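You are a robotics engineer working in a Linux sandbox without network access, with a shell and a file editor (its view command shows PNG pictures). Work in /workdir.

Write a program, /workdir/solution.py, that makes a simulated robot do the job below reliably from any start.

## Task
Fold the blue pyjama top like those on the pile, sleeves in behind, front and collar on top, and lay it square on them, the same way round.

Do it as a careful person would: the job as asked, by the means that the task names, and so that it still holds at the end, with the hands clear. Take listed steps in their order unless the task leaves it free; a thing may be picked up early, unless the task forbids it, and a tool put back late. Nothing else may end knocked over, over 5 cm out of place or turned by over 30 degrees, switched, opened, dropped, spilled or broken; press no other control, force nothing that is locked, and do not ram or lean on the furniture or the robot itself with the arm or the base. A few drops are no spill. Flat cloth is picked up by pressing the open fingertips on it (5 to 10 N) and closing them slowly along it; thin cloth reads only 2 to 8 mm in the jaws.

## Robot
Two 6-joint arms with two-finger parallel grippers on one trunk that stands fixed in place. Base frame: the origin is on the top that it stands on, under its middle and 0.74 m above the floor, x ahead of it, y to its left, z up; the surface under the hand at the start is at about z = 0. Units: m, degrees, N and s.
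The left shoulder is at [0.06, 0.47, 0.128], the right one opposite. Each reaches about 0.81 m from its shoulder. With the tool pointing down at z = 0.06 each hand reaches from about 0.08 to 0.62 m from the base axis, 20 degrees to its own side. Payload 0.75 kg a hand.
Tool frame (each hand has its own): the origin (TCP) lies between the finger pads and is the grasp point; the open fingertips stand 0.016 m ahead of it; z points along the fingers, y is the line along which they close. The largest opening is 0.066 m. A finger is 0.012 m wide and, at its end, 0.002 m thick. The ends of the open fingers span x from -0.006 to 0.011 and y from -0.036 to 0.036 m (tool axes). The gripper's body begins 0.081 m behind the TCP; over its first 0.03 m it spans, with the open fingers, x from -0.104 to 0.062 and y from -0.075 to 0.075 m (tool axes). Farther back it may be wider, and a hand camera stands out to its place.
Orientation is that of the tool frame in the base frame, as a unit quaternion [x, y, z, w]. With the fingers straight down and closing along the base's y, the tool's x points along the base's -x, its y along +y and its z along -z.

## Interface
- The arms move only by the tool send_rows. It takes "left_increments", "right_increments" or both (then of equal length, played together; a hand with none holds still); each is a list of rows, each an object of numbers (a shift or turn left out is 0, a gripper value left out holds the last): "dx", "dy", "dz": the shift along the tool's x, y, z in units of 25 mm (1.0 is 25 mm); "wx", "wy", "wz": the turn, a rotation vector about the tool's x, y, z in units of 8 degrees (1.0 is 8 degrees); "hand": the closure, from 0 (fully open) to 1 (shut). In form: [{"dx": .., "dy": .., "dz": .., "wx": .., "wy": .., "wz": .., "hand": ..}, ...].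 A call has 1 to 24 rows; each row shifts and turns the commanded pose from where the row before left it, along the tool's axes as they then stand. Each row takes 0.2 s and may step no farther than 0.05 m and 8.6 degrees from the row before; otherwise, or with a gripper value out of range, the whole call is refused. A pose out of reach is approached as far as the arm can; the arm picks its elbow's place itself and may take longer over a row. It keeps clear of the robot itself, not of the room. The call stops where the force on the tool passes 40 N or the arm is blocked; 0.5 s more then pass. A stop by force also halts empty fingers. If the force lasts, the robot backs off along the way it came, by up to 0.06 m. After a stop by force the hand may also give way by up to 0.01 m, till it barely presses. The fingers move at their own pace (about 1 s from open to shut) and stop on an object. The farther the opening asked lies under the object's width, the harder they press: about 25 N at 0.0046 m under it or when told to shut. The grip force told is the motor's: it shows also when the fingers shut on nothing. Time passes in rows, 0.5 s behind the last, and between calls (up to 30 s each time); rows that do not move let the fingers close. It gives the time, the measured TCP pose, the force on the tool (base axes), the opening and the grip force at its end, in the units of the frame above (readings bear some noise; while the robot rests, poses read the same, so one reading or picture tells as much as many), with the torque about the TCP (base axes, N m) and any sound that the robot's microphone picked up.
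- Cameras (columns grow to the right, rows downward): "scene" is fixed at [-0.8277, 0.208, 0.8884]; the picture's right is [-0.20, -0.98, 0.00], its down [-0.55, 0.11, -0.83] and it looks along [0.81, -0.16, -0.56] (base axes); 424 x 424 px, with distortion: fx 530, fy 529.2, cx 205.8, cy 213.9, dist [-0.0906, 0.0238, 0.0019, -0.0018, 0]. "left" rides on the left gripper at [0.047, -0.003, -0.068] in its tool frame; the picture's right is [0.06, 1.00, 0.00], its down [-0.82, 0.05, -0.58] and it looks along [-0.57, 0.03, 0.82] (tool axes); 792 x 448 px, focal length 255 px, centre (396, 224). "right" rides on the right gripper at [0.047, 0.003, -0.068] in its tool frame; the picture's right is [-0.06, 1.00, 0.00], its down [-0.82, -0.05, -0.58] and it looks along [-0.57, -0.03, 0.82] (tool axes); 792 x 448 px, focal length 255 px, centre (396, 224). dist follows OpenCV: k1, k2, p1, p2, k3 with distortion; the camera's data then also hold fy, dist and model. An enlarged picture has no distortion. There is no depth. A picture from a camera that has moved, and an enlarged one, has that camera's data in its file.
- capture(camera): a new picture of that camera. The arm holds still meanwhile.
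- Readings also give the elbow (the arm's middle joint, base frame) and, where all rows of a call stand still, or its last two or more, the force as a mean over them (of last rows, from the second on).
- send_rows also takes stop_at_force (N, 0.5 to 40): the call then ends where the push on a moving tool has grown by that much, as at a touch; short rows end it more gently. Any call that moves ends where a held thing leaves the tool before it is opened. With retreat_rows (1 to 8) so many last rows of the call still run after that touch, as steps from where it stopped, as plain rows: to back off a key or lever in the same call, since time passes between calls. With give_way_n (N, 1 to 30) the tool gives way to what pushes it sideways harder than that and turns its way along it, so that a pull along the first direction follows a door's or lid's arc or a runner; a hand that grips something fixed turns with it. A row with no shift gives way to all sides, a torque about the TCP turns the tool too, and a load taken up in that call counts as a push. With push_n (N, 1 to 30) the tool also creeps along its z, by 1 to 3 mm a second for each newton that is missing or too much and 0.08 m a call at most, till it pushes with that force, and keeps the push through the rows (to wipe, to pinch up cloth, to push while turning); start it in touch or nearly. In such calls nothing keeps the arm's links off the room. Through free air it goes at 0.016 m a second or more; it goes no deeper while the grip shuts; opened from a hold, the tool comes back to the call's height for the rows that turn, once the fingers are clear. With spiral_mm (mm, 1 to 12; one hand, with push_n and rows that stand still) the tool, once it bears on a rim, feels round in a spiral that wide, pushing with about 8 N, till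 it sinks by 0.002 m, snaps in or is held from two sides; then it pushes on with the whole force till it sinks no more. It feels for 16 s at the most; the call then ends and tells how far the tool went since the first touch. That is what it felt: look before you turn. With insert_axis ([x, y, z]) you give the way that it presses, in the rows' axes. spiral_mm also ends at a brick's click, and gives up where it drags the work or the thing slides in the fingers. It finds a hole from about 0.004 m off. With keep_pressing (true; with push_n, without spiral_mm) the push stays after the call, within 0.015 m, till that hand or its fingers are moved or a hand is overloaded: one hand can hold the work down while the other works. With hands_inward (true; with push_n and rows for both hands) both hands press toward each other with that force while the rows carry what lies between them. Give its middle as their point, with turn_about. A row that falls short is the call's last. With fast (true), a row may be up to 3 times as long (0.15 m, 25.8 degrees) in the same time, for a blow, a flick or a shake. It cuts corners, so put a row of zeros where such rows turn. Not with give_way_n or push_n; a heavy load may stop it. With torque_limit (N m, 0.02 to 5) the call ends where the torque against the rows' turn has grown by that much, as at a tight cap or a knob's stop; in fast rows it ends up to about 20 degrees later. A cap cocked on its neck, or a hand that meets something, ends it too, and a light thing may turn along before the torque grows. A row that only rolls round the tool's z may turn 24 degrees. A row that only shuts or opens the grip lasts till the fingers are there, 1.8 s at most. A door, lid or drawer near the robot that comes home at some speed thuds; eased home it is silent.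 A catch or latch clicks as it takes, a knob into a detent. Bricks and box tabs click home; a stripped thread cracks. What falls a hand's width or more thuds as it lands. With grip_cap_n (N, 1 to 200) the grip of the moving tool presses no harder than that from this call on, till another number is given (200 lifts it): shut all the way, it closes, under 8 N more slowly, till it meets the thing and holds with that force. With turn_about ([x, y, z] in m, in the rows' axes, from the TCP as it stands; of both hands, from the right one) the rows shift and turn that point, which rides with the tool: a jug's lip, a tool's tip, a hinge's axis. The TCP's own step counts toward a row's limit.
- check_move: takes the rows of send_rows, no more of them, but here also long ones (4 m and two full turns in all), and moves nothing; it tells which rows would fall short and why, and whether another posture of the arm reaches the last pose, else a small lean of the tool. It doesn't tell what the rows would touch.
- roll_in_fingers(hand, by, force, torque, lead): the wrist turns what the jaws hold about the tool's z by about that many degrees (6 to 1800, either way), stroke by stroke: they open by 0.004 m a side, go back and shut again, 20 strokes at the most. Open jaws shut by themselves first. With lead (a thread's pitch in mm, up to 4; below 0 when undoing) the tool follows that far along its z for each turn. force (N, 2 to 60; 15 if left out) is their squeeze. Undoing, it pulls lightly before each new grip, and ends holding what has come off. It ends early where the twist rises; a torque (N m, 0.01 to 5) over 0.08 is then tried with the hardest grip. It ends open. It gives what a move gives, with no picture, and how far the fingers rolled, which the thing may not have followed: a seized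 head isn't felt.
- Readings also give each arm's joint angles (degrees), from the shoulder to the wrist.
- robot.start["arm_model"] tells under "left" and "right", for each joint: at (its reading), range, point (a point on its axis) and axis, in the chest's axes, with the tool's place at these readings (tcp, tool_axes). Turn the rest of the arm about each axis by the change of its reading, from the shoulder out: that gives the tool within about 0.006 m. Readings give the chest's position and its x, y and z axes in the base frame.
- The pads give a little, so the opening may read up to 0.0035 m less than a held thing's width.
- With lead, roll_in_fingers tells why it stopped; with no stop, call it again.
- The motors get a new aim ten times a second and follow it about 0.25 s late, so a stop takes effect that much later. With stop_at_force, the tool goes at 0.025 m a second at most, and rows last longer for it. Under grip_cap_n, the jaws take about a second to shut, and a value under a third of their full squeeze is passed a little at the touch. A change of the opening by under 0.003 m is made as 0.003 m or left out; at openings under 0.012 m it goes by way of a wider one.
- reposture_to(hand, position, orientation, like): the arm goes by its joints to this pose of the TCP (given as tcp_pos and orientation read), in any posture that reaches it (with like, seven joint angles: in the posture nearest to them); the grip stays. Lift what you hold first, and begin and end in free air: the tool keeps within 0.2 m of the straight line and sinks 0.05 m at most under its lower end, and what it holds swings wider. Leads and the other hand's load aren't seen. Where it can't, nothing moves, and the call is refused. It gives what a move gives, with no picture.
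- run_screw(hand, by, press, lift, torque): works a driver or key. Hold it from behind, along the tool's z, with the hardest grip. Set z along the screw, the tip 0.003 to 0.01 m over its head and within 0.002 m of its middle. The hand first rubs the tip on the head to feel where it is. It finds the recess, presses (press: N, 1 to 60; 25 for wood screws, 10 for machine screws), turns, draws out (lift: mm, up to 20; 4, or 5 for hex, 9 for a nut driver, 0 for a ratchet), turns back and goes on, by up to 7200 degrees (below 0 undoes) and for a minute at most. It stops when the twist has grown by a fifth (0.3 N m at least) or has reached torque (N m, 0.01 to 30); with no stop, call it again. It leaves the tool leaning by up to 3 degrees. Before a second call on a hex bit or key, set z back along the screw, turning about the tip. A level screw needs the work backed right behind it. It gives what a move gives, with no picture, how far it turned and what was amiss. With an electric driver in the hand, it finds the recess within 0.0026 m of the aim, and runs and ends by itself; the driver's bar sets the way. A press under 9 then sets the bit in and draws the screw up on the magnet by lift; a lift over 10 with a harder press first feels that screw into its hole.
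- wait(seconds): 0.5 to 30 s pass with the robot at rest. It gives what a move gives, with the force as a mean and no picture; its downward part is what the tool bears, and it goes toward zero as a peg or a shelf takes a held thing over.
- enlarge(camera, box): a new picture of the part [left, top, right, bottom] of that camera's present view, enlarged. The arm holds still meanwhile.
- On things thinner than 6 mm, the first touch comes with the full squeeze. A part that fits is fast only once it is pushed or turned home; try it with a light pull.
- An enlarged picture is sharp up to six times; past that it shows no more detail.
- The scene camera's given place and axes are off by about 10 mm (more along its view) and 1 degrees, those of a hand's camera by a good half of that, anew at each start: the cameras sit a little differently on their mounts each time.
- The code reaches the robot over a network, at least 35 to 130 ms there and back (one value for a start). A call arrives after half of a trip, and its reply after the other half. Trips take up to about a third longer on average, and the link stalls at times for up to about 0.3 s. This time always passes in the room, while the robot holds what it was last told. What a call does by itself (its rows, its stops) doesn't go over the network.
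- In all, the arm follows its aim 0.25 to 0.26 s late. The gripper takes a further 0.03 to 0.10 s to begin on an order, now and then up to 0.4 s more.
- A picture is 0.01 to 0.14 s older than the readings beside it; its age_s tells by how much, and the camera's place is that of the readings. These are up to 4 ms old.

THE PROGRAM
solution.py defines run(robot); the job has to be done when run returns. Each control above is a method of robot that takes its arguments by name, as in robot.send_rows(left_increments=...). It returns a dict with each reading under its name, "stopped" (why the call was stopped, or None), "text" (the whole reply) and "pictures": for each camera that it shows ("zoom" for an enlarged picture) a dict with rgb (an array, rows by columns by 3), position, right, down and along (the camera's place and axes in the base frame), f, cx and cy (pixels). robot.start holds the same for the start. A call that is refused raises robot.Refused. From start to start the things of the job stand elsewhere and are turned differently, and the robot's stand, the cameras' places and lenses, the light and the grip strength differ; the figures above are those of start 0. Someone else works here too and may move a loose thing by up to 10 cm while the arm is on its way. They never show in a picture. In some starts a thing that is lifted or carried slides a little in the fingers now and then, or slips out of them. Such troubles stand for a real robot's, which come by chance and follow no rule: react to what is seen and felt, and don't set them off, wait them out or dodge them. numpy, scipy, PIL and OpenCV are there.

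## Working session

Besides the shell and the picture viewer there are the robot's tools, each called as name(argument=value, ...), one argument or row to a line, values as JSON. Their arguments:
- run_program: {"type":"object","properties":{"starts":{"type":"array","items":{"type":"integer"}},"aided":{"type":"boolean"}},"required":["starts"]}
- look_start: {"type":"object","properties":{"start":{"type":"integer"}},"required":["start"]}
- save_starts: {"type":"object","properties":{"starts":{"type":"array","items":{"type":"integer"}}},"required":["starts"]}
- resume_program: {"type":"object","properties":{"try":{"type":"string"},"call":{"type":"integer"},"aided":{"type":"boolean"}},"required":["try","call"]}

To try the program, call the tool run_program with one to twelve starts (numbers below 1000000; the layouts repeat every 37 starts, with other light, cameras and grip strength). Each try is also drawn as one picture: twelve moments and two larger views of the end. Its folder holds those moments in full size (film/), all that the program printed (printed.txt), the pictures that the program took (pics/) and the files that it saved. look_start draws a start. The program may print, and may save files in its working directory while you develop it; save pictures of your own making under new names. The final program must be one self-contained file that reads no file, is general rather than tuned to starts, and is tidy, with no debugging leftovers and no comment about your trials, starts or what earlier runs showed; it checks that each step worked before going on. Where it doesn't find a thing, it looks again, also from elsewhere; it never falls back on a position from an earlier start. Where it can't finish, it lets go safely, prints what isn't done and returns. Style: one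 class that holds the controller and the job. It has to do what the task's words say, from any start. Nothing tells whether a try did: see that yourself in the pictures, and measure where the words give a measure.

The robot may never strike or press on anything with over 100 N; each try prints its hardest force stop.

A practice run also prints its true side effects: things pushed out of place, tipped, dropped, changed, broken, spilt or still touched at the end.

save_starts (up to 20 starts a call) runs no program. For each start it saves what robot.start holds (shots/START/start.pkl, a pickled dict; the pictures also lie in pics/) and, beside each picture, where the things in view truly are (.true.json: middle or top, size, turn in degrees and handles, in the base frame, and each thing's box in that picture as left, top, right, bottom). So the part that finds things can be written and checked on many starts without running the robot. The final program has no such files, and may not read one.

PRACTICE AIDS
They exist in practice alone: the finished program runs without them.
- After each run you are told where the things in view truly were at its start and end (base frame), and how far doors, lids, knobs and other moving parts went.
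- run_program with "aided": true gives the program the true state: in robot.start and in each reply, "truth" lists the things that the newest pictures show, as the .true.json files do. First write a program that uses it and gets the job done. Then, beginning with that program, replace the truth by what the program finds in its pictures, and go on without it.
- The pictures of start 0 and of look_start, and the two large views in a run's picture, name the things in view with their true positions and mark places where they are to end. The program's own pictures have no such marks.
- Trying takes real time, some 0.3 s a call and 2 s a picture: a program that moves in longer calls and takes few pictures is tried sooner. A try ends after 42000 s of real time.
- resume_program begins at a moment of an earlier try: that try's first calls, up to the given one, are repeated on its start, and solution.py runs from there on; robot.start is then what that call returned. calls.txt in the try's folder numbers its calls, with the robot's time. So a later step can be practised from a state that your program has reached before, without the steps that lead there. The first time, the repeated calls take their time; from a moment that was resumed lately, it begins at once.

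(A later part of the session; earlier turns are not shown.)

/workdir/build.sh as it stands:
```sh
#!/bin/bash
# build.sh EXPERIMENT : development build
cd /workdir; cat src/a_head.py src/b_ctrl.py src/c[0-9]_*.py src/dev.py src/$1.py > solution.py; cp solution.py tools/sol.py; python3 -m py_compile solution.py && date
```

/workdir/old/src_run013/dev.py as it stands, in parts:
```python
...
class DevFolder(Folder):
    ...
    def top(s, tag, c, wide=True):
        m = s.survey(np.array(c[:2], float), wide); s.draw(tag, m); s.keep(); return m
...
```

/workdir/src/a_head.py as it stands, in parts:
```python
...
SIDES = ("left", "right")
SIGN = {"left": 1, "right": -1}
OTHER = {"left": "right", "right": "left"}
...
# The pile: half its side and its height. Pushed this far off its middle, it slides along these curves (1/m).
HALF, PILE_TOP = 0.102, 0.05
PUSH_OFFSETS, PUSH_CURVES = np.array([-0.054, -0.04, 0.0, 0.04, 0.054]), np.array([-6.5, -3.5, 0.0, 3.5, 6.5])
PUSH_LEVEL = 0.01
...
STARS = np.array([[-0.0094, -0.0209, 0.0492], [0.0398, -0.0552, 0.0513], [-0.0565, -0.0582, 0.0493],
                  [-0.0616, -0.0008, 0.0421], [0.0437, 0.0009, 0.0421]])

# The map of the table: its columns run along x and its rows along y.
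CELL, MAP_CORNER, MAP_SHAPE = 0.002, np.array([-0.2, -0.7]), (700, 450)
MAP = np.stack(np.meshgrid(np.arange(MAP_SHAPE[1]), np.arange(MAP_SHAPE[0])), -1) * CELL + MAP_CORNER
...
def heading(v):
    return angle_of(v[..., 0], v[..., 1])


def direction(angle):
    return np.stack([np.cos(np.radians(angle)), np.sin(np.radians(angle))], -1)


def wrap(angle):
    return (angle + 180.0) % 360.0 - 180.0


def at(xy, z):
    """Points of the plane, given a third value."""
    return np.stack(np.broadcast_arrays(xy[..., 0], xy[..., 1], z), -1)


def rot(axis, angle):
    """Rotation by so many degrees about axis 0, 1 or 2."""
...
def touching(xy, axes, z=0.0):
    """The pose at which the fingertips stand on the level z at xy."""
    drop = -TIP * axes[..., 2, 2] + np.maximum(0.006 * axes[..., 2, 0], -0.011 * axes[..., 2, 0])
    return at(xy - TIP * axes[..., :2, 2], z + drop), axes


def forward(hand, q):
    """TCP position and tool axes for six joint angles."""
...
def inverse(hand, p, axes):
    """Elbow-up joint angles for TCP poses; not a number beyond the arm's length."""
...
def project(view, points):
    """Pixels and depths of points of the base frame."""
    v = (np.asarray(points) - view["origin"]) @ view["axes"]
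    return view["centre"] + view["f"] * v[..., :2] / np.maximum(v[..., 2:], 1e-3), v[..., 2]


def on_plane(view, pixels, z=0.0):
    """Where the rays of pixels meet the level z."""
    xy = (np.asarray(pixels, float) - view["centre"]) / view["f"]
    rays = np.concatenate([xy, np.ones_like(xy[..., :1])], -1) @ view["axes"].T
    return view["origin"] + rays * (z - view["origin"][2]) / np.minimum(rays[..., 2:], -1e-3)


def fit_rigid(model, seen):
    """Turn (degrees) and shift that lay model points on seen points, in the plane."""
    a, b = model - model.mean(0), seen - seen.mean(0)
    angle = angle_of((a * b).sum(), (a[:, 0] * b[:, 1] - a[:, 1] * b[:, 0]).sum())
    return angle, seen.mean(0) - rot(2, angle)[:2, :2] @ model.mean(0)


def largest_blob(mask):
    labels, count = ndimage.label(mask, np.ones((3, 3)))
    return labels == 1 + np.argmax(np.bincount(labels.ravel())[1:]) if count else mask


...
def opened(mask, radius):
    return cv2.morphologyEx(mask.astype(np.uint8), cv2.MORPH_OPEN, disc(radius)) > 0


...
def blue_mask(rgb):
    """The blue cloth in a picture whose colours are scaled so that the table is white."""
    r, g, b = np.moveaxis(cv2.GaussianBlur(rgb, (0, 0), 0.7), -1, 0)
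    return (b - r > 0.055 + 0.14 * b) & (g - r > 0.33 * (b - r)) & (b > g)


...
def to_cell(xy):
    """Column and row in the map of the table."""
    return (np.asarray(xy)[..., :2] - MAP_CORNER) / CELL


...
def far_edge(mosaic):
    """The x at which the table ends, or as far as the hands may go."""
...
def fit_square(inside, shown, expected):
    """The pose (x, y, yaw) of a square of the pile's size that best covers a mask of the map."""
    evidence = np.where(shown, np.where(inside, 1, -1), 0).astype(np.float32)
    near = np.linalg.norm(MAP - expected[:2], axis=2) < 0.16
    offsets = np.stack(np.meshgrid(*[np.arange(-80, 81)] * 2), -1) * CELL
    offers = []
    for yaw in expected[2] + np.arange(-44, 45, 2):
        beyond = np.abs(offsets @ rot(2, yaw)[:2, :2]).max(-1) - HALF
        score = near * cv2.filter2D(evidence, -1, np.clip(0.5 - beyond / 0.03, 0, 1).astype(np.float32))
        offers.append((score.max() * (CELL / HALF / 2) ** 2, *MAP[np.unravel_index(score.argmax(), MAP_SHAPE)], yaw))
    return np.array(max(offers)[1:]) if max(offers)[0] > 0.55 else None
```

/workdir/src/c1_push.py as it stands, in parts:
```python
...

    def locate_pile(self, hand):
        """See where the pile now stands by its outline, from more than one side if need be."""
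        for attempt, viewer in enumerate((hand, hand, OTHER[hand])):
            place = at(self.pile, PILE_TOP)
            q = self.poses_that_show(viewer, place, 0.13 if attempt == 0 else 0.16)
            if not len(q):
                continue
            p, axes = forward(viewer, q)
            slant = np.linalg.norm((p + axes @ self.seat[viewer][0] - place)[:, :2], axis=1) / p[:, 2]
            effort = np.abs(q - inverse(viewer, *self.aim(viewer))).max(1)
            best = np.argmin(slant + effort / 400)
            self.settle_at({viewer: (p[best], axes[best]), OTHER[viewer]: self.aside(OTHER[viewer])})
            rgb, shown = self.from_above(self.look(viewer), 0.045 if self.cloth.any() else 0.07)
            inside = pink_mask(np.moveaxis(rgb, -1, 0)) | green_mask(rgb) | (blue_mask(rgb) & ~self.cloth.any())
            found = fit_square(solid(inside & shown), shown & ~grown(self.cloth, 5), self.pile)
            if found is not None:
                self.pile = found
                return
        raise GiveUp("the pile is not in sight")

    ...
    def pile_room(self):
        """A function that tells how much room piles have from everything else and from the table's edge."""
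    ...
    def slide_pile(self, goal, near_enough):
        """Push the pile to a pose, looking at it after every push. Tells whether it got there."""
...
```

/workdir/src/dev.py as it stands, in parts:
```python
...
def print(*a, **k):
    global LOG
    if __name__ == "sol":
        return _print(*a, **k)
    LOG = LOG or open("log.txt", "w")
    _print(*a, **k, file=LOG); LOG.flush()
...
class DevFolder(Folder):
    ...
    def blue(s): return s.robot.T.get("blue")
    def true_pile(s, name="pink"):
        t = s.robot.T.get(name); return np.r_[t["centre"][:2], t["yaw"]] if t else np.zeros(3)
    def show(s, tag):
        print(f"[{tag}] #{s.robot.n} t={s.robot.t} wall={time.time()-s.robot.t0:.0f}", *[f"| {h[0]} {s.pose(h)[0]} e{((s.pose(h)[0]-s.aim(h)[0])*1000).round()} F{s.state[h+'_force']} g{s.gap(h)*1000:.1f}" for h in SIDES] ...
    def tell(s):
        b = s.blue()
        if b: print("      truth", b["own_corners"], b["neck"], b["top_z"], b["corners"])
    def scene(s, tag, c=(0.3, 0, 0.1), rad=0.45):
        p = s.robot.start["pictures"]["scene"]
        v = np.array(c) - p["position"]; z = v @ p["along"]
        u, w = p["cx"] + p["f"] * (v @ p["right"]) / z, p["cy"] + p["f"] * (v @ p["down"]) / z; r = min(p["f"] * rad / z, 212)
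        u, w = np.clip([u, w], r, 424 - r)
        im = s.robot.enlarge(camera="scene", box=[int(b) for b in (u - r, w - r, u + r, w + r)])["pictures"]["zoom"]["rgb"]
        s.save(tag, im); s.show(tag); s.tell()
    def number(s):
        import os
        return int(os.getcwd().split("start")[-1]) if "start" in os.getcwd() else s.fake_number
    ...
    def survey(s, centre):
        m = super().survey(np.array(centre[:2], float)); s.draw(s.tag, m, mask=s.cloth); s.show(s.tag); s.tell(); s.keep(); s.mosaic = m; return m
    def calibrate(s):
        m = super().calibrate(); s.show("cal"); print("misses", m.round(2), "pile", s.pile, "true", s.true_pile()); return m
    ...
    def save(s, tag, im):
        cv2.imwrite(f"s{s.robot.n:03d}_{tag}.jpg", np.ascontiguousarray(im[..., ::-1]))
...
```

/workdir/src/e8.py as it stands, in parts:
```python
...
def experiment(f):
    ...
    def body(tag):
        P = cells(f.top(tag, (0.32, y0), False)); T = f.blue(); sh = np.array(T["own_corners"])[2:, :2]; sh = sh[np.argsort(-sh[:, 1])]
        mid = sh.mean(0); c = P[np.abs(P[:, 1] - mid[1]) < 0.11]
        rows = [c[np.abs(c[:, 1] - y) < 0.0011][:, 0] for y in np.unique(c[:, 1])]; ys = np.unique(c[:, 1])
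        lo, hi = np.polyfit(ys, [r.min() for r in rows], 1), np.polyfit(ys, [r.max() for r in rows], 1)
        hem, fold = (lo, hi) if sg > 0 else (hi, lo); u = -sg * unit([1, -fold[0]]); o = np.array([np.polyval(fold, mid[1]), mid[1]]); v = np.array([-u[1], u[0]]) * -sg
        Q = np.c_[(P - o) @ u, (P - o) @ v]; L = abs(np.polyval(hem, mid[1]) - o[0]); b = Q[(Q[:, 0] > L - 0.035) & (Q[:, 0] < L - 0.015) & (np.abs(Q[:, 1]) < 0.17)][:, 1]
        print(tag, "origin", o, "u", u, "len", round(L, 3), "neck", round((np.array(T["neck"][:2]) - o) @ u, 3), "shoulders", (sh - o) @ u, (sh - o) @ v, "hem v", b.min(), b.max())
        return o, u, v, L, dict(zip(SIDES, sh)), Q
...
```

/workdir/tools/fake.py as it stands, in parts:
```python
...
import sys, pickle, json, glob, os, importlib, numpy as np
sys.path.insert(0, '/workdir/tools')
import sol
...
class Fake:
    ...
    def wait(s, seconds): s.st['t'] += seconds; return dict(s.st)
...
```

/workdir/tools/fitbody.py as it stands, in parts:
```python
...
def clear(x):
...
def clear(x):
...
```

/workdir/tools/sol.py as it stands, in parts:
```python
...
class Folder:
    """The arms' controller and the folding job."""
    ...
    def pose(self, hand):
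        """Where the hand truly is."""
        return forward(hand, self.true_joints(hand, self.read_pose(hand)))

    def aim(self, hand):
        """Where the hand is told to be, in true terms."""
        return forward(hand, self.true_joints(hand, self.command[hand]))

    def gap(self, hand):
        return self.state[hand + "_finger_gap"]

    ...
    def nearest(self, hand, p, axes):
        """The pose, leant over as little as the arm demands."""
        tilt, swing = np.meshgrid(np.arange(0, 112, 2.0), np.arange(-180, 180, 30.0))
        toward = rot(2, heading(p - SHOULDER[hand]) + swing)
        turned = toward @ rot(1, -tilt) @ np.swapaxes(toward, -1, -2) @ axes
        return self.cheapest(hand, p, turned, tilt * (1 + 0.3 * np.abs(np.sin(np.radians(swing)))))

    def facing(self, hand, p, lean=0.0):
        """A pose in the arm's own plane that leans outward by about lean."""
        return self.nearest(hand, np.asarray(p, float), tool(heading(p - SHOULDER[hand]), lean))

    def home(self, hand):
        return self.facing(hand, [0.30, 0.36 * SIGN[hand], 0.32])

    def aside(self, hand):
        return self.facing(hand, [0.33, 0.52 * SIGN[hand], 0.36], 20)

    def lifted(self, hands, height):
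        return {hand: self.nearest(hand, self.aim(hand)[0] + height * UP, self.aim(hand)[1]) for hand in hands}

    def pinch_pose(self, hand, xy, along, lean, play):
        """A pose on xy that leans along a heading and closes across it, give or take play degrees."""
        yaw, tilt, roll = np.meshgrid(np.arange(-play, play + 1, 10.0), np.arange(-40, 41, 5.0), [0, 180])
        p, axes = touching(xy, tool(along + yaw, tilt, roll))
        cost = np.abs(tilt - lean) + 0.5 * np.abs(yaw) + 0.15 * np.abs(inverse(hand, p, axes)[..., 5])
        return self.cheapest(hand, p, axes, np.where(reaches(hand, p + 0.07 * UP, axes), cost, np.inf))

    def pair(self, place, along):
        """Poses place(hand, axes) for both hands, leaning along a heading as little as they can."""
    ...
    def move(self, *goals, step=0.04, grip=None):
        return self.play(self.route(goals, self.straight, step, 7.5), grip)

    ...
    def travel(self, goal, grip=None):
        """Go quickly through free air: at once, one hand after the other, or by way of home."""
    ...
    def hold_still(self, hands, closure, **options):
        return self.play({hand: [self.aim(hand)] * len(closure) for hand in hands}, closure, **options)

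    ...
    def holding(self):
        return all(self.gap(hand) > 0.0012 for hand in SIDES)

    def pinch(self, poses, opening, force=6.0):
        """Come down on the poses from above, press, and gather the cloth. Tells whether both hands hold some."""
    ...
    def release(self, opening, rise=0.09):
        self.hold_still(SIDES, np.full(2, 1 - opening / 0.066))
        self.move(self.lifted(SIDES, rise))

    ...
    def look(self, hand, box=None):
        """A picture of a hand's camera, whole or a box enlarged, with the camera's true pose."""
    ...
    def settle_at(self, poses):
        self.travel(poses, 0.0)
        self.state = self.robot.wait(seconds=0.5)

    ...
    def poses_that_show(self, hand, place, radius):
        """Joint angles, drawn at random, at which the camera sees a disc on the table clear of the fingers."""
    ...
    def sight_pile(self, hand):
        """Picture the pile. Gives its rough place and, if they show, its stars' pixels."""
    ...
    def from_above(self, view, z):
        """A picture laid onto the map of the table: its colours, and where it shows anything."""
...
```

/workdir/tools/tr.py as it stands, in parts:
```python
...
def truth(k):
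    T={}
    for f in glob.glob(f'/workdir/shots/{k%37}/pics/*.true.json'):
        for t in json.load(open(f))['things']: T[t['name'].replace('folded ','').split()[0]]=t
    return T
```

View /workdir/v/m.png

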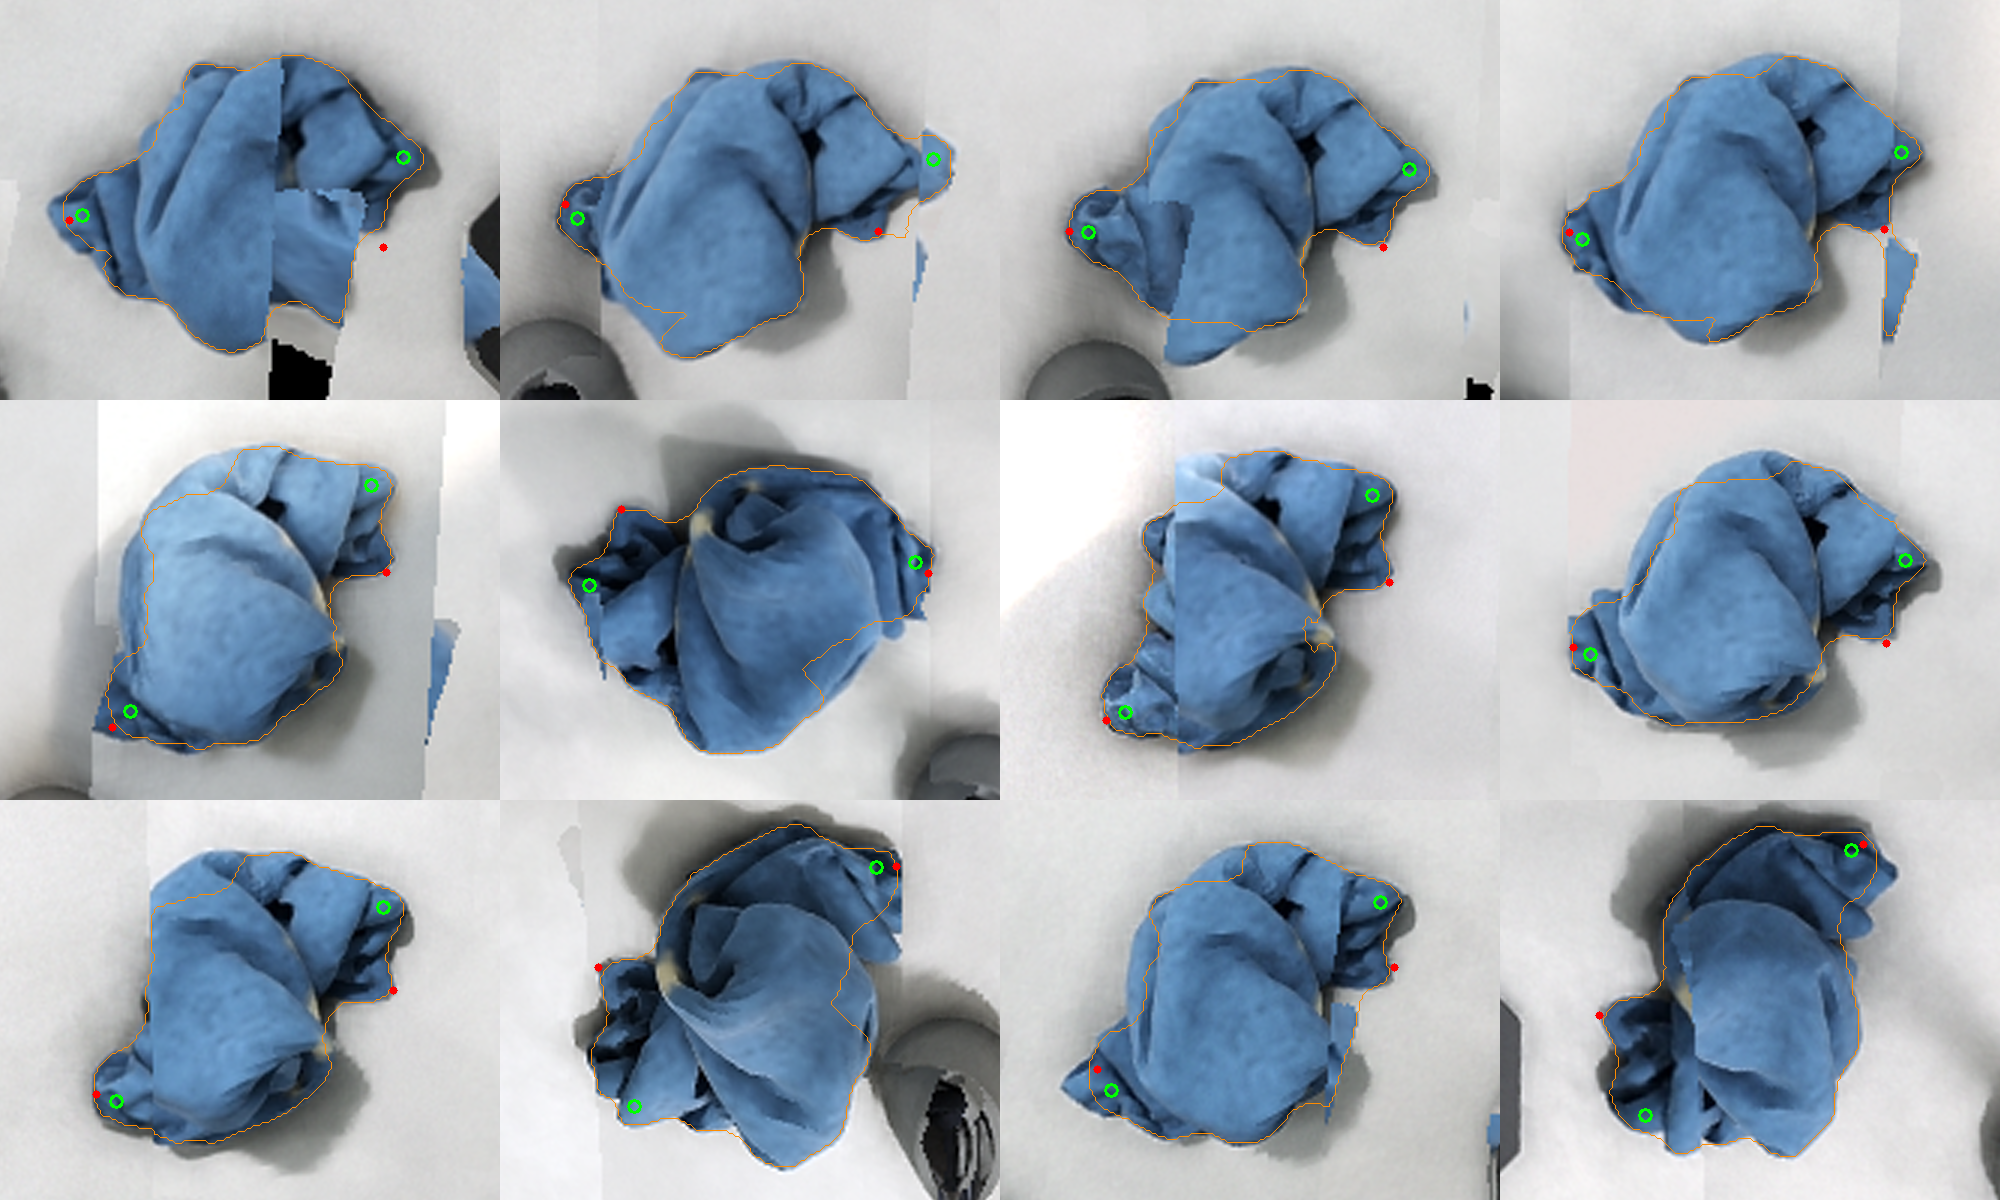

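```bash
cd /workdir && python3 - <<'E'
import re
p='src/a_head.py'; s=open(p).read()
s=s.replace('''HALF, PILE_TOP = 0.102, 0.05
''','''HALF, HALF_SEEN, PILE_TOP = 0.1, 0.092, 0.05
''')
s=s.replace('''.max(-1) - HALF
        score''','''.max(-1) - HALF_SEEN
        score''').replace("(CELL / HALF / 2) ** 2","(CELL / HALF_SEEN / 2) ** 2").replace("if max(offers)[0] > 0.55 else None","if max(offers)[0] > 0.45 else None")
s=s.replace('''# The map of the table''','''# The blue top, from its middle line: where a cuff is when it is stretched, where a shoulder is pinched, where it is
# folded lengthwise. Hung by its cuffs it doubles over at the armpits, and its neck lies YOKE from that fold.
CUFF, SHOULDER_PINCH, SIDE_FOLD, YOKE = 0.39, 0.183, 0.1, 0.172

# The way on which the hanging top is laid in pleats: across the pile, toward its collar, above its top, and how much
# higher the folded end is held.
PLEATS = np.array([[-0.04, 0.055, 0.51, 0.06], [0.07, 0.055, 0.40, 0.04], [-0.06, 0.01, 0.275, 0], [-0.115, 0, 0.215, 0],
                   [-0.07, 0, 0.16, 0], [0.04, 0, 0.07, 0], [0.09, 0, 0.045, 0]])

# The map of the table''')
s+='''

def farthest_spots(mask):
    """Two spots just inside the ends of a mask's longest chord, the left one first."""
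    cells = MAP[mask]
    rim = cv2.convexHull(cells.astype(np.float32))[:, 0]
    spans = np.linalg.norm(rim[:, None] - rim, axis=2)
    ends = rim[list(np.unravel_index(spans.argmax(), spans.shape))]
    return [cells[np.linalg.norm(cells - end, axis=1) < 0.026].mean(0) for end in ends[np.argsort(-ends[:, 1])]]


def extent(cells, axis, where):
    """From where to where along an axis cells lie, on the line at which the other coordinate has a value."""
    on_line = cells[np.abs(cells[:, 1 - axis] - where) < 0.003, axis]
    return (on_line.min(), on_line.max()) if len(on_line) else (0.0, 0.0)


def measure_top(cloth, mosaic, toward):
    """The measures of the top as it lies doubled over with its print up and its collar about toward; else None."""
    star = largest_blob(opened(cloth & ~blue_mask(mosaic) & (mosaic[..., 0] > 0.45), 1))
    if star.sum() * CELL ** 2 < 0.0004:
        return None
    star, across = MAP[star].mean(0), np.linspace(-0.12, 0.12, 17)
    axes = rot(2, heading(toward))[:2, :2]
    edges = np.array([extent((MAP[cloth] - star) @ axes, 0, v) for v in across])
    slopes, offsets = np.polyfit(across, edges, 1)
    origin, axes = star + offsets[0] * toward, axes @ rot(2, -np.degrees(np.arctan(slopes[0])))[:2, :2]
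    cells, length = (MAP[cloth] - origin) @ axes, offsets[1] - offsets[0]
    return dict(origin=origin, axes=axes, length=length, star=-offsets[0], skew=slopes[1] - slopes[0],
                waves=np.abs(edges - offsets - across[:, None] * slopes).max(0),
                hem=np.array(extent(cells[np.abs(cells[:, 1]) < 0.19], 1, length - 0.02)),
                shoulders={sign: extent(cells, 0, sign * SHOULDER_PINCH)[1] for sign in (1, -1)})
'''
open(p,'w').write(s)
E
cat > src/c2_spread.py <<'E'

    # ------------------------------------------------------- spreading the top

    def take_cuffs(self):
        """Pinch the cloth at its two farthest ends."""
        spots = dict(zip(SIDES, farthest_spots(self.cloth)))
        return self.pinch({hand: self.pinch_pose(hand, spots[hand], heading(spots[OTHER[hand]] - spots[hand]), 20, 40)
                           for hand in SIDES}, 0.066)

    def clothesline(self, x, y, z, half, lean=15):
        return {hand: self.facing(hand, [x, y + SIGN[hand] * half, z], lean) for hand in SIDES}

    def stretch(self, y):
        """Lift the cloth and draw it out till the arms feel its pull. Gives half the span, or None if it slipped."""
        self.move(self.lifted(SIDES, 0.06), self.clothesline(0.3, y, 0.25, 0.15, 30), step=0.045)
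        for half in np.r_[0.21, 0.26, 0.30, np.arange(0.33, 0.44, 0.014)]:
            self.move(self.clothesline(0.32, y, min(0.42, half + 0.12), half, 40), step=0.045)
            lag = sum(SIGN[hand] * (self.aim(hand)[0] - self.pose(hand)[0])[1] for hand in SIDES)
            if not self.holding():
                return None
            if lag > TAUT_LAG:
                break
        return half - (lag - TAUT_LAG) / 2

    def spread(self, y, toward):
        """Hang the top by its cuffs and lay it down doubled over, its collar toward +x or -x. Tells if it held."""
        half = self.stretch(y) if self.take_cuffs() else None
        if half is None:
            self.let_go()
            return False
        hem = 0.48 if toward > 0 and self.edge > 0.52 else min(0.19, self.edge - 0.245) + (0.245 if toward > 0 else 0)
        middle = y + self.side * (CUFF - half)
        way = [self.clothesline(hem - toward * on, middle, z, half) for on, z in SPREAD_WAY]
        self.move(way[0], step=0.04)
        self.move(*way[1:], step=0.035)
        self.move(self.clothesline(hem - toward * 0.23, y, 0.09, 0.24))
        held = self.holding()
        self.release(0.066)
        return held

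    def see_top(self, y, toward):
        mosaic = self.survey(np.array([0.3, y]))
        return measure_top(self.cloth, mosaic, np.array([toward, 0.0]))

    def align(self, top):
        """Draw the yoke by its shoulders over the body, till the neck lies at the hem. Tells if both hands held."""
        along, shift = top["axes"][:, 0], top["length"] - YOKE - 0.018
        poses = {}
        for sign, edge in top["shoulders"].items():
            out = sign * top["axes"][:, 1]
            hand = SIDES[int(out[1] < 0)]
            spot = top["origin"] + (edge - 0.016) * along + SHOULDER_PINCH * out
            poses[hand] = self.pinch_pose(hand, spot, heading(-out), 15, 0)
        held = self.pinch(poses, 0.035)
        if held:
            self.move(*[{hand: self.nearest(hand, p + at(on * along, z) + [0, 0.004 * SIGN[hand], 0], axes)
                         for hand, (p, axes) in poses.items()} for on, z in ALIGN_WAY(shift)], step=0.025)
        self.release(0.035)
        return held

    def let_go(self):
        """Lower what the hands hold, open them and lift them clear."""
        if any(0.0012 < self.gap(hand) < 0.02 for hand in SIDES):
            low = {hand: self.aim(hand)[0] for hand in SIDES}
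            self.move({hand: self.facing(hand, [0.28, np.clip(p[1], -0.4, 0.4), min(p[2], 0.12)], 15)
                       for hand, p in low.items()})
        self.release(0.066)
E
cat > src/c3_fold.py <<'E'

    # --------------------------------------------------- folding onto the pile

    def spot_pile(self):
        """See exactly where the pile stands, by its print."""
        for hand in sorted(SIDES, key=lambda hand: -SIGN[hand] * self.side):
            self.settle_at(self.viewpoint(hand, 0.12))
            sight = self.sight_pile(hand)[1]
            if sight:
                seen = [on_plane(sight, pixel, STARS[star, 2])[:2] for pixel, star in zip(sight["pixels"], sight["stars"])]
                yaw, shift = fit_rigid(STARS[sight["stars"], :2], np.array(seen))
                self.pile = np.r_[shift, yaw]
                return
        self.locate_pile(hand)

    def fold_onto_pile(self, top):
        """Pinch the top along one side fold, hang it over the pile and lay it down in pleats. Tells if it held."""
        toward = top["axes"][:, 0]
        sign = 1 if top["axes"][1, 1] * self.side > 0 else -1
        inner = SIDES[self.side > 0]
        ends = {inner: min(top["shoulders"][sign] + 0.018, top["length"] - 0.02), OTHER[inner]: 0.018}
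        start, span = heading(toward), ends[inner] - ends[OTHER[inner]]
        behind = 180 * (toward[0] < 0)

        def holds(middle, angle, across, on, z, tilt):
            """Where the hands hold the cloth, if the packet has this middle and heading."""
            centre = middle + (on + ends[inner] - span / 2 - top["length"] / 2) * direction(angle)
            centre = at(centre + across * sign * direction(angle + 90), z)
            half = at(direction(angle) * np.sqrt((span + LINE_PULL) ** 2 - tilt ** 2), -tilt) / 2
            return {inner: centre + half, OTHER[inner]: centre - half}

        def carried(middle, angle, *place):
            points = holds(middle, angle, *place)
            return self.pair(lambda hand, axes: (points[hand] - 0.008 * axes[..., 2], axes), angle + behind)

        lying, goal = top["origin"] + top["length"] / 2 * toward, start + wrap(self.pile[2] + 90 - start)
        spots = {hand: top["origin"] + top["axes"] @ [ends[hand], sign * SIDE_FOLD] for hand in SIDES}
        grips = self.pair(lambda hand, axes: touching(spots[hand], axes), start + behind)
        rise = [carried(lying + share * (np.array([0.3, 0.0]) - lying), start + share * (goal - start), *place)
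                for share, *place in RISE]
        hang = [carried(self.pile[:2], goal, -0.045, on, PILE_TOP + 0.56, 0.06) for on in (0.12, 0.055)]
        pleats = [carried(self.pile[:2], goal, across, on, PILE_TOP + z, tilt) for across, on, z, tilt in PLEATS]
        if not self.pinch(grips, LINE_OPENING):
            self.let_go()
            return False
        self.move(*rise, step=0.04)
        self.move(*hang, step=0.02)
        self.lay(pleats)
        held = self.holding()
        self.hold_still(SIDES, [0.55, 0.55])
        self.move({hand: self.nearest(hand, self.aim(hand)[0] - 0.04 * self.aim(hand)[1][:, 2], self.aim(hand)[1])
                   for hand in SIDES})
        self.move(self.lifted(SIDES, 0.08))
        return held

    def lay(self, pleats):
        self.state = self.robot.wait(seconds=1.0)
        self.move(*pleats, step=0.022)
E
python3 - <<'E'
p='/workdir/src/c1_push.py'; s=open(p).read()
a=s.index('    def locate_pile'); b=s.index("            rgb, shown = self.from_above(self.look(viewer)")
s=s[:a]+'''    def viewpoint(self, hand, radius):
        """Poses from which a hand looks steeply down on the pile, with the other one out of its way."""
        place = at(self.pile, PILE_TOP)
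        q = self.poses_that_show(hand, place, radius)
        if not len(q):
            return {hand: self.home(hand)}
        p, axes = forward(hand, q)
        slant = np.linalg.norm((p + axes @ self.seat[hand][0] - place)[:, :2], axis=1) / p[:, 2]
        best = np.argmin(slant + np.abs(q - inverse(hand, *self.aim(hand))).max(1) / 400)
        return {hand: (p[best], axes[best]), OTHER[hand]: self.aside(OTHER[hand])}

    def locate_pile(self, hand):
        """See where the pile now stands by its outline, from more than one side if need be."""
        for viewer, radius in ((hand, 0.14), (hand, 0.18), (OTHER[hand], 0.16)):
            self.settle_at(self.viewpoint(viewer, radius))
'''+s[b:]
open(p,'w').write(s)
p='/workdir/src/a_head.py'; s=open(p).read()
s=s.replace('''# The way on which''','''TAUT_LAG = 0.02
SPREAD_WAY = [(-0.01, 0.34), (0.01, 0.28), (0.12, 0.17), (0.225, 0.09)]
ALIGN_WAY = lambda shift: [(0, 0.06), (shift + 0.03, 0.06), (shift + 0.03, 0.035), (shift, 0.012)]
LINE_PULL, LINE_OPENING = 0.006, 0.045
RISE = [(0, 0.1, 0, 0.08, 0), (0, 0.08, 0, 0.22, 0), (0.25, 0.055, 0, 0.31, 0.01), (0.5, 0.03, 0, 0.40, 0.03), (0.75, 0, 0, 0.49, 0.045), (1, -0.03, 0, 0.59, 0.06)]

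# The way on which''')
open(p,'w').write(s)
E
cat > src/e12.py <<'E'
def grid(**kw): return kw
PLAN = {}
def experiment(f):
    V = PLAN.get(f.number(), {}); globals().update({k: v for k, v in V.items() if k.isupper()}); print(V)
    f.calibrate(); f.side = 1 if f.pile[1] > 0 else -1
    f.tag = "heap"; m = f.survey([0.3, -0.08 * f.side]); f.edge = far_edge(m); print("edge", f.edge)
    y, toward = -0.14 * f.side, -f.side
    stand = np.array([min(0.26, f.edge - 0.12), 0.205 * f.side, 90 + 90 * f.side])
    if f.pile_room()(stand) < 0.02:
        print("blocked", f.spread(-0.24 * f.side, toward)); f.tag = "B"; print(f.see_top(-0.24 * f.side, toward))
    f.locate_pile(SIDES[f.side < 0]); home = f.pile.copy()
    print("OUT", f.slide_pile(stand, 0.022), f.true_pile())
    f.tag = "heap"; f.survey([0.3, y])
    for k in range(3):
        print("spread", f.spread(y, toward)); f.tag = "L"; top = f.see_top(y, toward); print(top)
        if top and 0.212 < top["length"] < 0.25 and top["waves"].max() < 0.012 and all(0.09 < e < 0.15 for e in top["shoulders"].values()): break
        if k == 1: return
    print("align", f.align(top)); f.tag = "A"; top = f.see_top(y, toward); print(top)
    if not top: return
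    f.spot_pile(); print("pile", f.pile, f.true_pile())
    print("fold", f.fold_onto_pile(top)); f.finish()
    if V.get("back"):
        f.cloth[:] = False; print("BACK", f.slide_pile(home, 0.022)); f.finish()
E
cat >> src/dev.py <<'E'
def _clothesline(s, *a):
    print(f"      line t={s.robot.t} span {s.pose('left')[0][1] - s.pose('right')[0][1]:.3f} lag", [round(1000 * SIGN[h] * (s.aim(h)[0] - s.pose(h)[0])[1]) for h in SIDES], "Fy", [s.state[h + "_force"][1] for h in SIDES], "gap", [s.gap(h) for h in SIDES]) if len(a) > 4 else None
    return Folder.clothesline(s, *a)
def _stretch(s, y):
    r = Folder.stretch(s, y); _clothesline(s, .3, 0, .3, .3, 10); print("half", r); s.scene("taut", (0.3, y, 0.3), 0.45); return r
def _pinch(s, *a):
    r = Folder.pinch(s, *a); s.show(f"pinch {r}"); return r
def _lay(s, pleats):
    s.state = s.robot.wait(seconds=1.0); c = at(s.pile, 0.3); s.scene("hang", c, 0.38)
    for k, part in enumerate((pleats[:2], pleats[2:4], pleats[4:])):
        s.move(*part, step=0.022); s.scene(f"z{k + 1}", at(s.pile, 0.2 - 0.05 * k), 0.28 - 0.04 * k)
def _finish(s):
    ims = []
    for h in sorted(SIDES, key=lambda h: -SIGN[h] * s.side):
        s.settle_at(s.viewpoint(h, 0.16)); v = s.look(h); ims.append(s.rectified(v))
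    s.travel({h: s.aside(h) for h in SIDES})
    s.save("end", np.hstack(ims)); s.scene("side", at(s.pile, 0.05), 0.17)
    b, p = s.blue(), s.true_pile(); M = rot(2, p[2])[:2, :2]
    if b: print("RESULT in pile axes: corners", ((np.array(b["corners"])[:, :2] - p[:2]) @ M).round(3).tolist(), "own", ((np.array(b["own_corners"] + [b["neck"]])[:, :2] - p[:2]) @ M).round(3).tolist(), {k: v for k, v in b.items() if k not in ("corners", "own_corners", "neck", "name")})
def _rectified(s, v, z=0.075):
    p = s.true_pile(); g = np.stack(np.meshgrid(np.arange(-170, 170), -np.arange(-170, 170)), -1) * 0.001
    px = project(v, at(g @ rot(2, p[2])[:2, :2].T + s.pile[:2], z))[0].astype("f4")
    im = np.ascontiguousarray((cv2.remap(v["rgb"].astype("f4") / v["white"], px, None, cv2.INTER_CUBIC) * 220).clip(0, 255).astype("u1"))
    cv2.rectangle(im, (68, 68), (272, 272), (255, 0, 0), 1); return im
DevFolder.clothesline, DevFolder.stretch, DevFolder.pinch, DevFolder.lay, DevFolder.finish, DevFolder.rectified = _clothesline, _stretch, _pinch, _lay, _finish, _rectified
E
./build.sh e12
cat > tools/t12.py <<'E'
"""Dry run of spread, align and fold for reach."""
import sys,os,time; sys.path.insert(0,'/workdir/tools')
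from fake import *; from tr import truth
import cv2; from sol import *
os.makedirs('/tmp/w',exist_ok=True); os.chdir('/tmp/w'); rnd=np.random.default_rng(1)
for k in [int(a) for a in sys.argv[1:]] or range(37):
    r=Fake(k); f=sol.DevFolder(r); L=[]; sol.print=lambda *a,**k:L.append(' '.join(map(str,a))); T=truth(k); f.scene=lambda *a:None
    f.side=1 if T['pink']['centre'][1]>0 else -1; f.edge=min(.56,{5:.37,33:.362,22:.42,4:.416}.get(k,.5)) if f.side>0 else .56
    f.pile=np.array([min(0.26,f.edge-0.12),0.205*f.side,90+90*f.side])+rnd.uniform(-1,1,3)*[.02,.02,10]
    m=np.zeros(sol.MAP_SHAPE,'u1'); c=np.array(T['blue']['own_corners'])[:2,:2]; cv2.line(m,*[tuple(to_cell(p).astype(int).tolist()) for p in c],1,5); f.cloth=m>0
    f.travel({h:f.home(h) for h in sol.SIDES}); y=-.14*f.side; toward=-f.side*(-1 if os.environ.get('FLIP') else 1); sol.TAUT_LAG=-1; stage='spread'; t0=time.time()
    f.stretch=lambda y,f=f:(f.move(f.lifted(SIDES,.06),f.clothesline(.3,y,.25,.15,30),f.clothesline(.32,y,.42,.39,40)),rnd.uniform(.36,.41))[1]
    try:
        f.spread(y,toward); x=np.mean([f.aim(h)[0][0] for h in SIDES]); stage='align'
        a=(0 if toward>0 else 180)+rnd.uniform(-5,5); top=dict(origin=np.array([x+rnd.uniform(-.01,.01),y+rnd.uniform(-.02,.02)]),axes=rot(2,a)[:2,:2],length=.232,shoulders={1:.122,-1:.122})
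        f.travel({h:f.home(h) for h in sol.SIDES}); f.align(top); stage='fold'
        top['origin']=top['origin']+.04*top['axes'][:,0]; top['length']=.195; top['shoulders']={1:.138,-1:.138}
        f.travel({h:f.home(h) for h in sol.SIDES}); f.fold_onto_pile(top); stage='ok'
    except sol.GiveUp as e: stage+=repr(e)
    print(k,f.side,stage,f.pile,'t',round(r.st['t']),'cpu',round(time.time()-t0),[l for l in L if '!!' in l][:3],sorted(r.warn)[:1])
E
python3 tools/t12.py
```

```text
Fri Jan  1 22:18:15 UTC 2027
0 -1 foldGiveUp('the hands cannot reach there together') [ 0.26  -0.187 -7.117] t 33 cpu 0 [] []
1 1 foldGiveUp('the hands cannot reach there together') [  0.256   0.207 170.551] t 35 cpu 0 [] []
2 1 foldGiveUp('the hands cannot reach there together') [  0.252   0.203 172.681] t 34 cpu 0 [] []
3 -1 foldGiveUp('the hands cannot reach there together') [ 0.251 -0.206  9.615] t 33 cpu 0 [] []
4 1 foldGiveUp('the hands cannot reach there together') [  0.246   0.224 180.321] t 32 cpu 0 [] []
5 1 foldGiveUp('the hands cannot reach there together') [  0.267   0.187 180.572] t 33 cpu 0 [] []
6 -1 foldGiveUp('the hands cannot reach there together') [ 0.264 -0.215  6.798] t 33 cpu 0 [] []
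7 1 foldGiveUp('the hands cannot reach there together') [  0.273   0.212 185.742] t 35 cpu 0 [] []
8 1 foldGiveUp('the hands cannot reach there together') [  0.274   0.219 187.531] t 35 cpu 0 [] []
9 1 foldGiveUp('the hands cannot reach there together') [  0.269   0.218 175.638] t 32 cpu 0 [] []
10 -1 foldGiveUp('the hands cannot reach there together') [ 0.246 -0.206  7.894] t 32 cpu 0 [] []
11 1 foldGiveUp('the hands cannot reach there together') [  0.277   0.218 187.71 ] t 33 cpu 0 [] []
12 -1 foldGiveUp('the hands cannot reach there together') [ 0.273 -0.222  6.51 ] t 33 cpu 0 [] []
13 1 foldGiveUp('the hands cannot reach there together') [  0.247   0.201 170.116] t 32 cpu 0 [] []
14 1 foldGiveUp('the hands cannot reach there together') [  0.255   0.214 183.077] t 33 cpu 0 [] []
15 1 foldGiveUp('the hands cannot reach there together') [  0.254   0.207 173.926] t 32 cpu 0 [] []
16 -1 foldGiveUp('the hands cannot reach there together') [ 0.25  -0.194  3.958] t 32 cpu 0 [] []
17 1 foldGiveUp('the hands cannot reach there together') [  0.258   0.208 186.794] t 32 cpu 0 [] []
18 -1 foldGiveUp('the hands cannot reach there together') [ 0.244 -0.217 -4.324] t 33 cpu 0 [] []
19 -1 foldGiveUp('the hands cannot reach there together') [ 0.271 -0.193  5.185] t 33 cpu 0 [] []
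20 1 foldGiveUp('the hands cannot reach there together') [  0.243   0.205 174.257] t 33 cpu 0 [] []
21 1 foldGiveUp('the hands cannot reach there together') [  0.271   0.206 172.981] t 33 cpu 0 [] []
22 1 foldGiveUp('the hands cannot reach there together') [  0.245   0.214 173.756] t 32 cpu 0 [] []
23 -1 foldGiveUp('the hands cannot reach there together') [ 0.279 -0.2    3.872] t 33 cpu 0 [] []
24 -1 foldGiveUp('the hands cannot reach there together') [ 0.248 -0.185  5.166] t 32 cpu 0 [] []
25 1 foldGiveUp('the hands cannot reach there together') [  0.26    0.186 179.871] t 32 cpu 0 [] []
26 1 foldGiveUp('the hands cannot reach there together') [  0.248   0.221 170.337] t 34 cpu 0 [] []
27 1 foldGiveUp('the hands cannot reach there together') [  0.264   0.217 182.606] t 33 cpu 0 [] []
28 1 foldGiveUp('the hands cannot reach there together') [  0.255   0.204 172.552] t 33 cpu 0 [] []
29 1 foldGiveUp('the hands cannot reach there together') [  0.264   0.219 184.647] t 33 cpu 0 [] []
30 1 foldGiveUp('the hands cannot reach there together') [  0.243   0.224 180.8  ] t 34 cpu 0 [] []
31 1 foldGiveUp('the hands cannot reach there together') [  0.247   0.212 181.411] t 33 cpu 0 [] []
32 1 foldGiveUp('the hands cannot reach there together') [  0.246   0.214 175.526] t 35 cpu 0 [] []
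33 1 foldGiveUp('the hands cannot reach there together') [  0.243   0.203 189.146] t 33 cpu 0 [] []
34 -1 foldGiveUp('the hands cannot reach there together') [ 0.278 -0.224 -7.638] t 32 cpu 0 [] []
35 -1 foldGiveUp('the hands cannot reach there together') [ 0.251 -0.213 -8.046] t 33 cpu 0 [] []
36 1 foldGiveUp('the hands cannot reach there together') [  0.257   0.212 173.127] t 32 cpu 0 [] []
```

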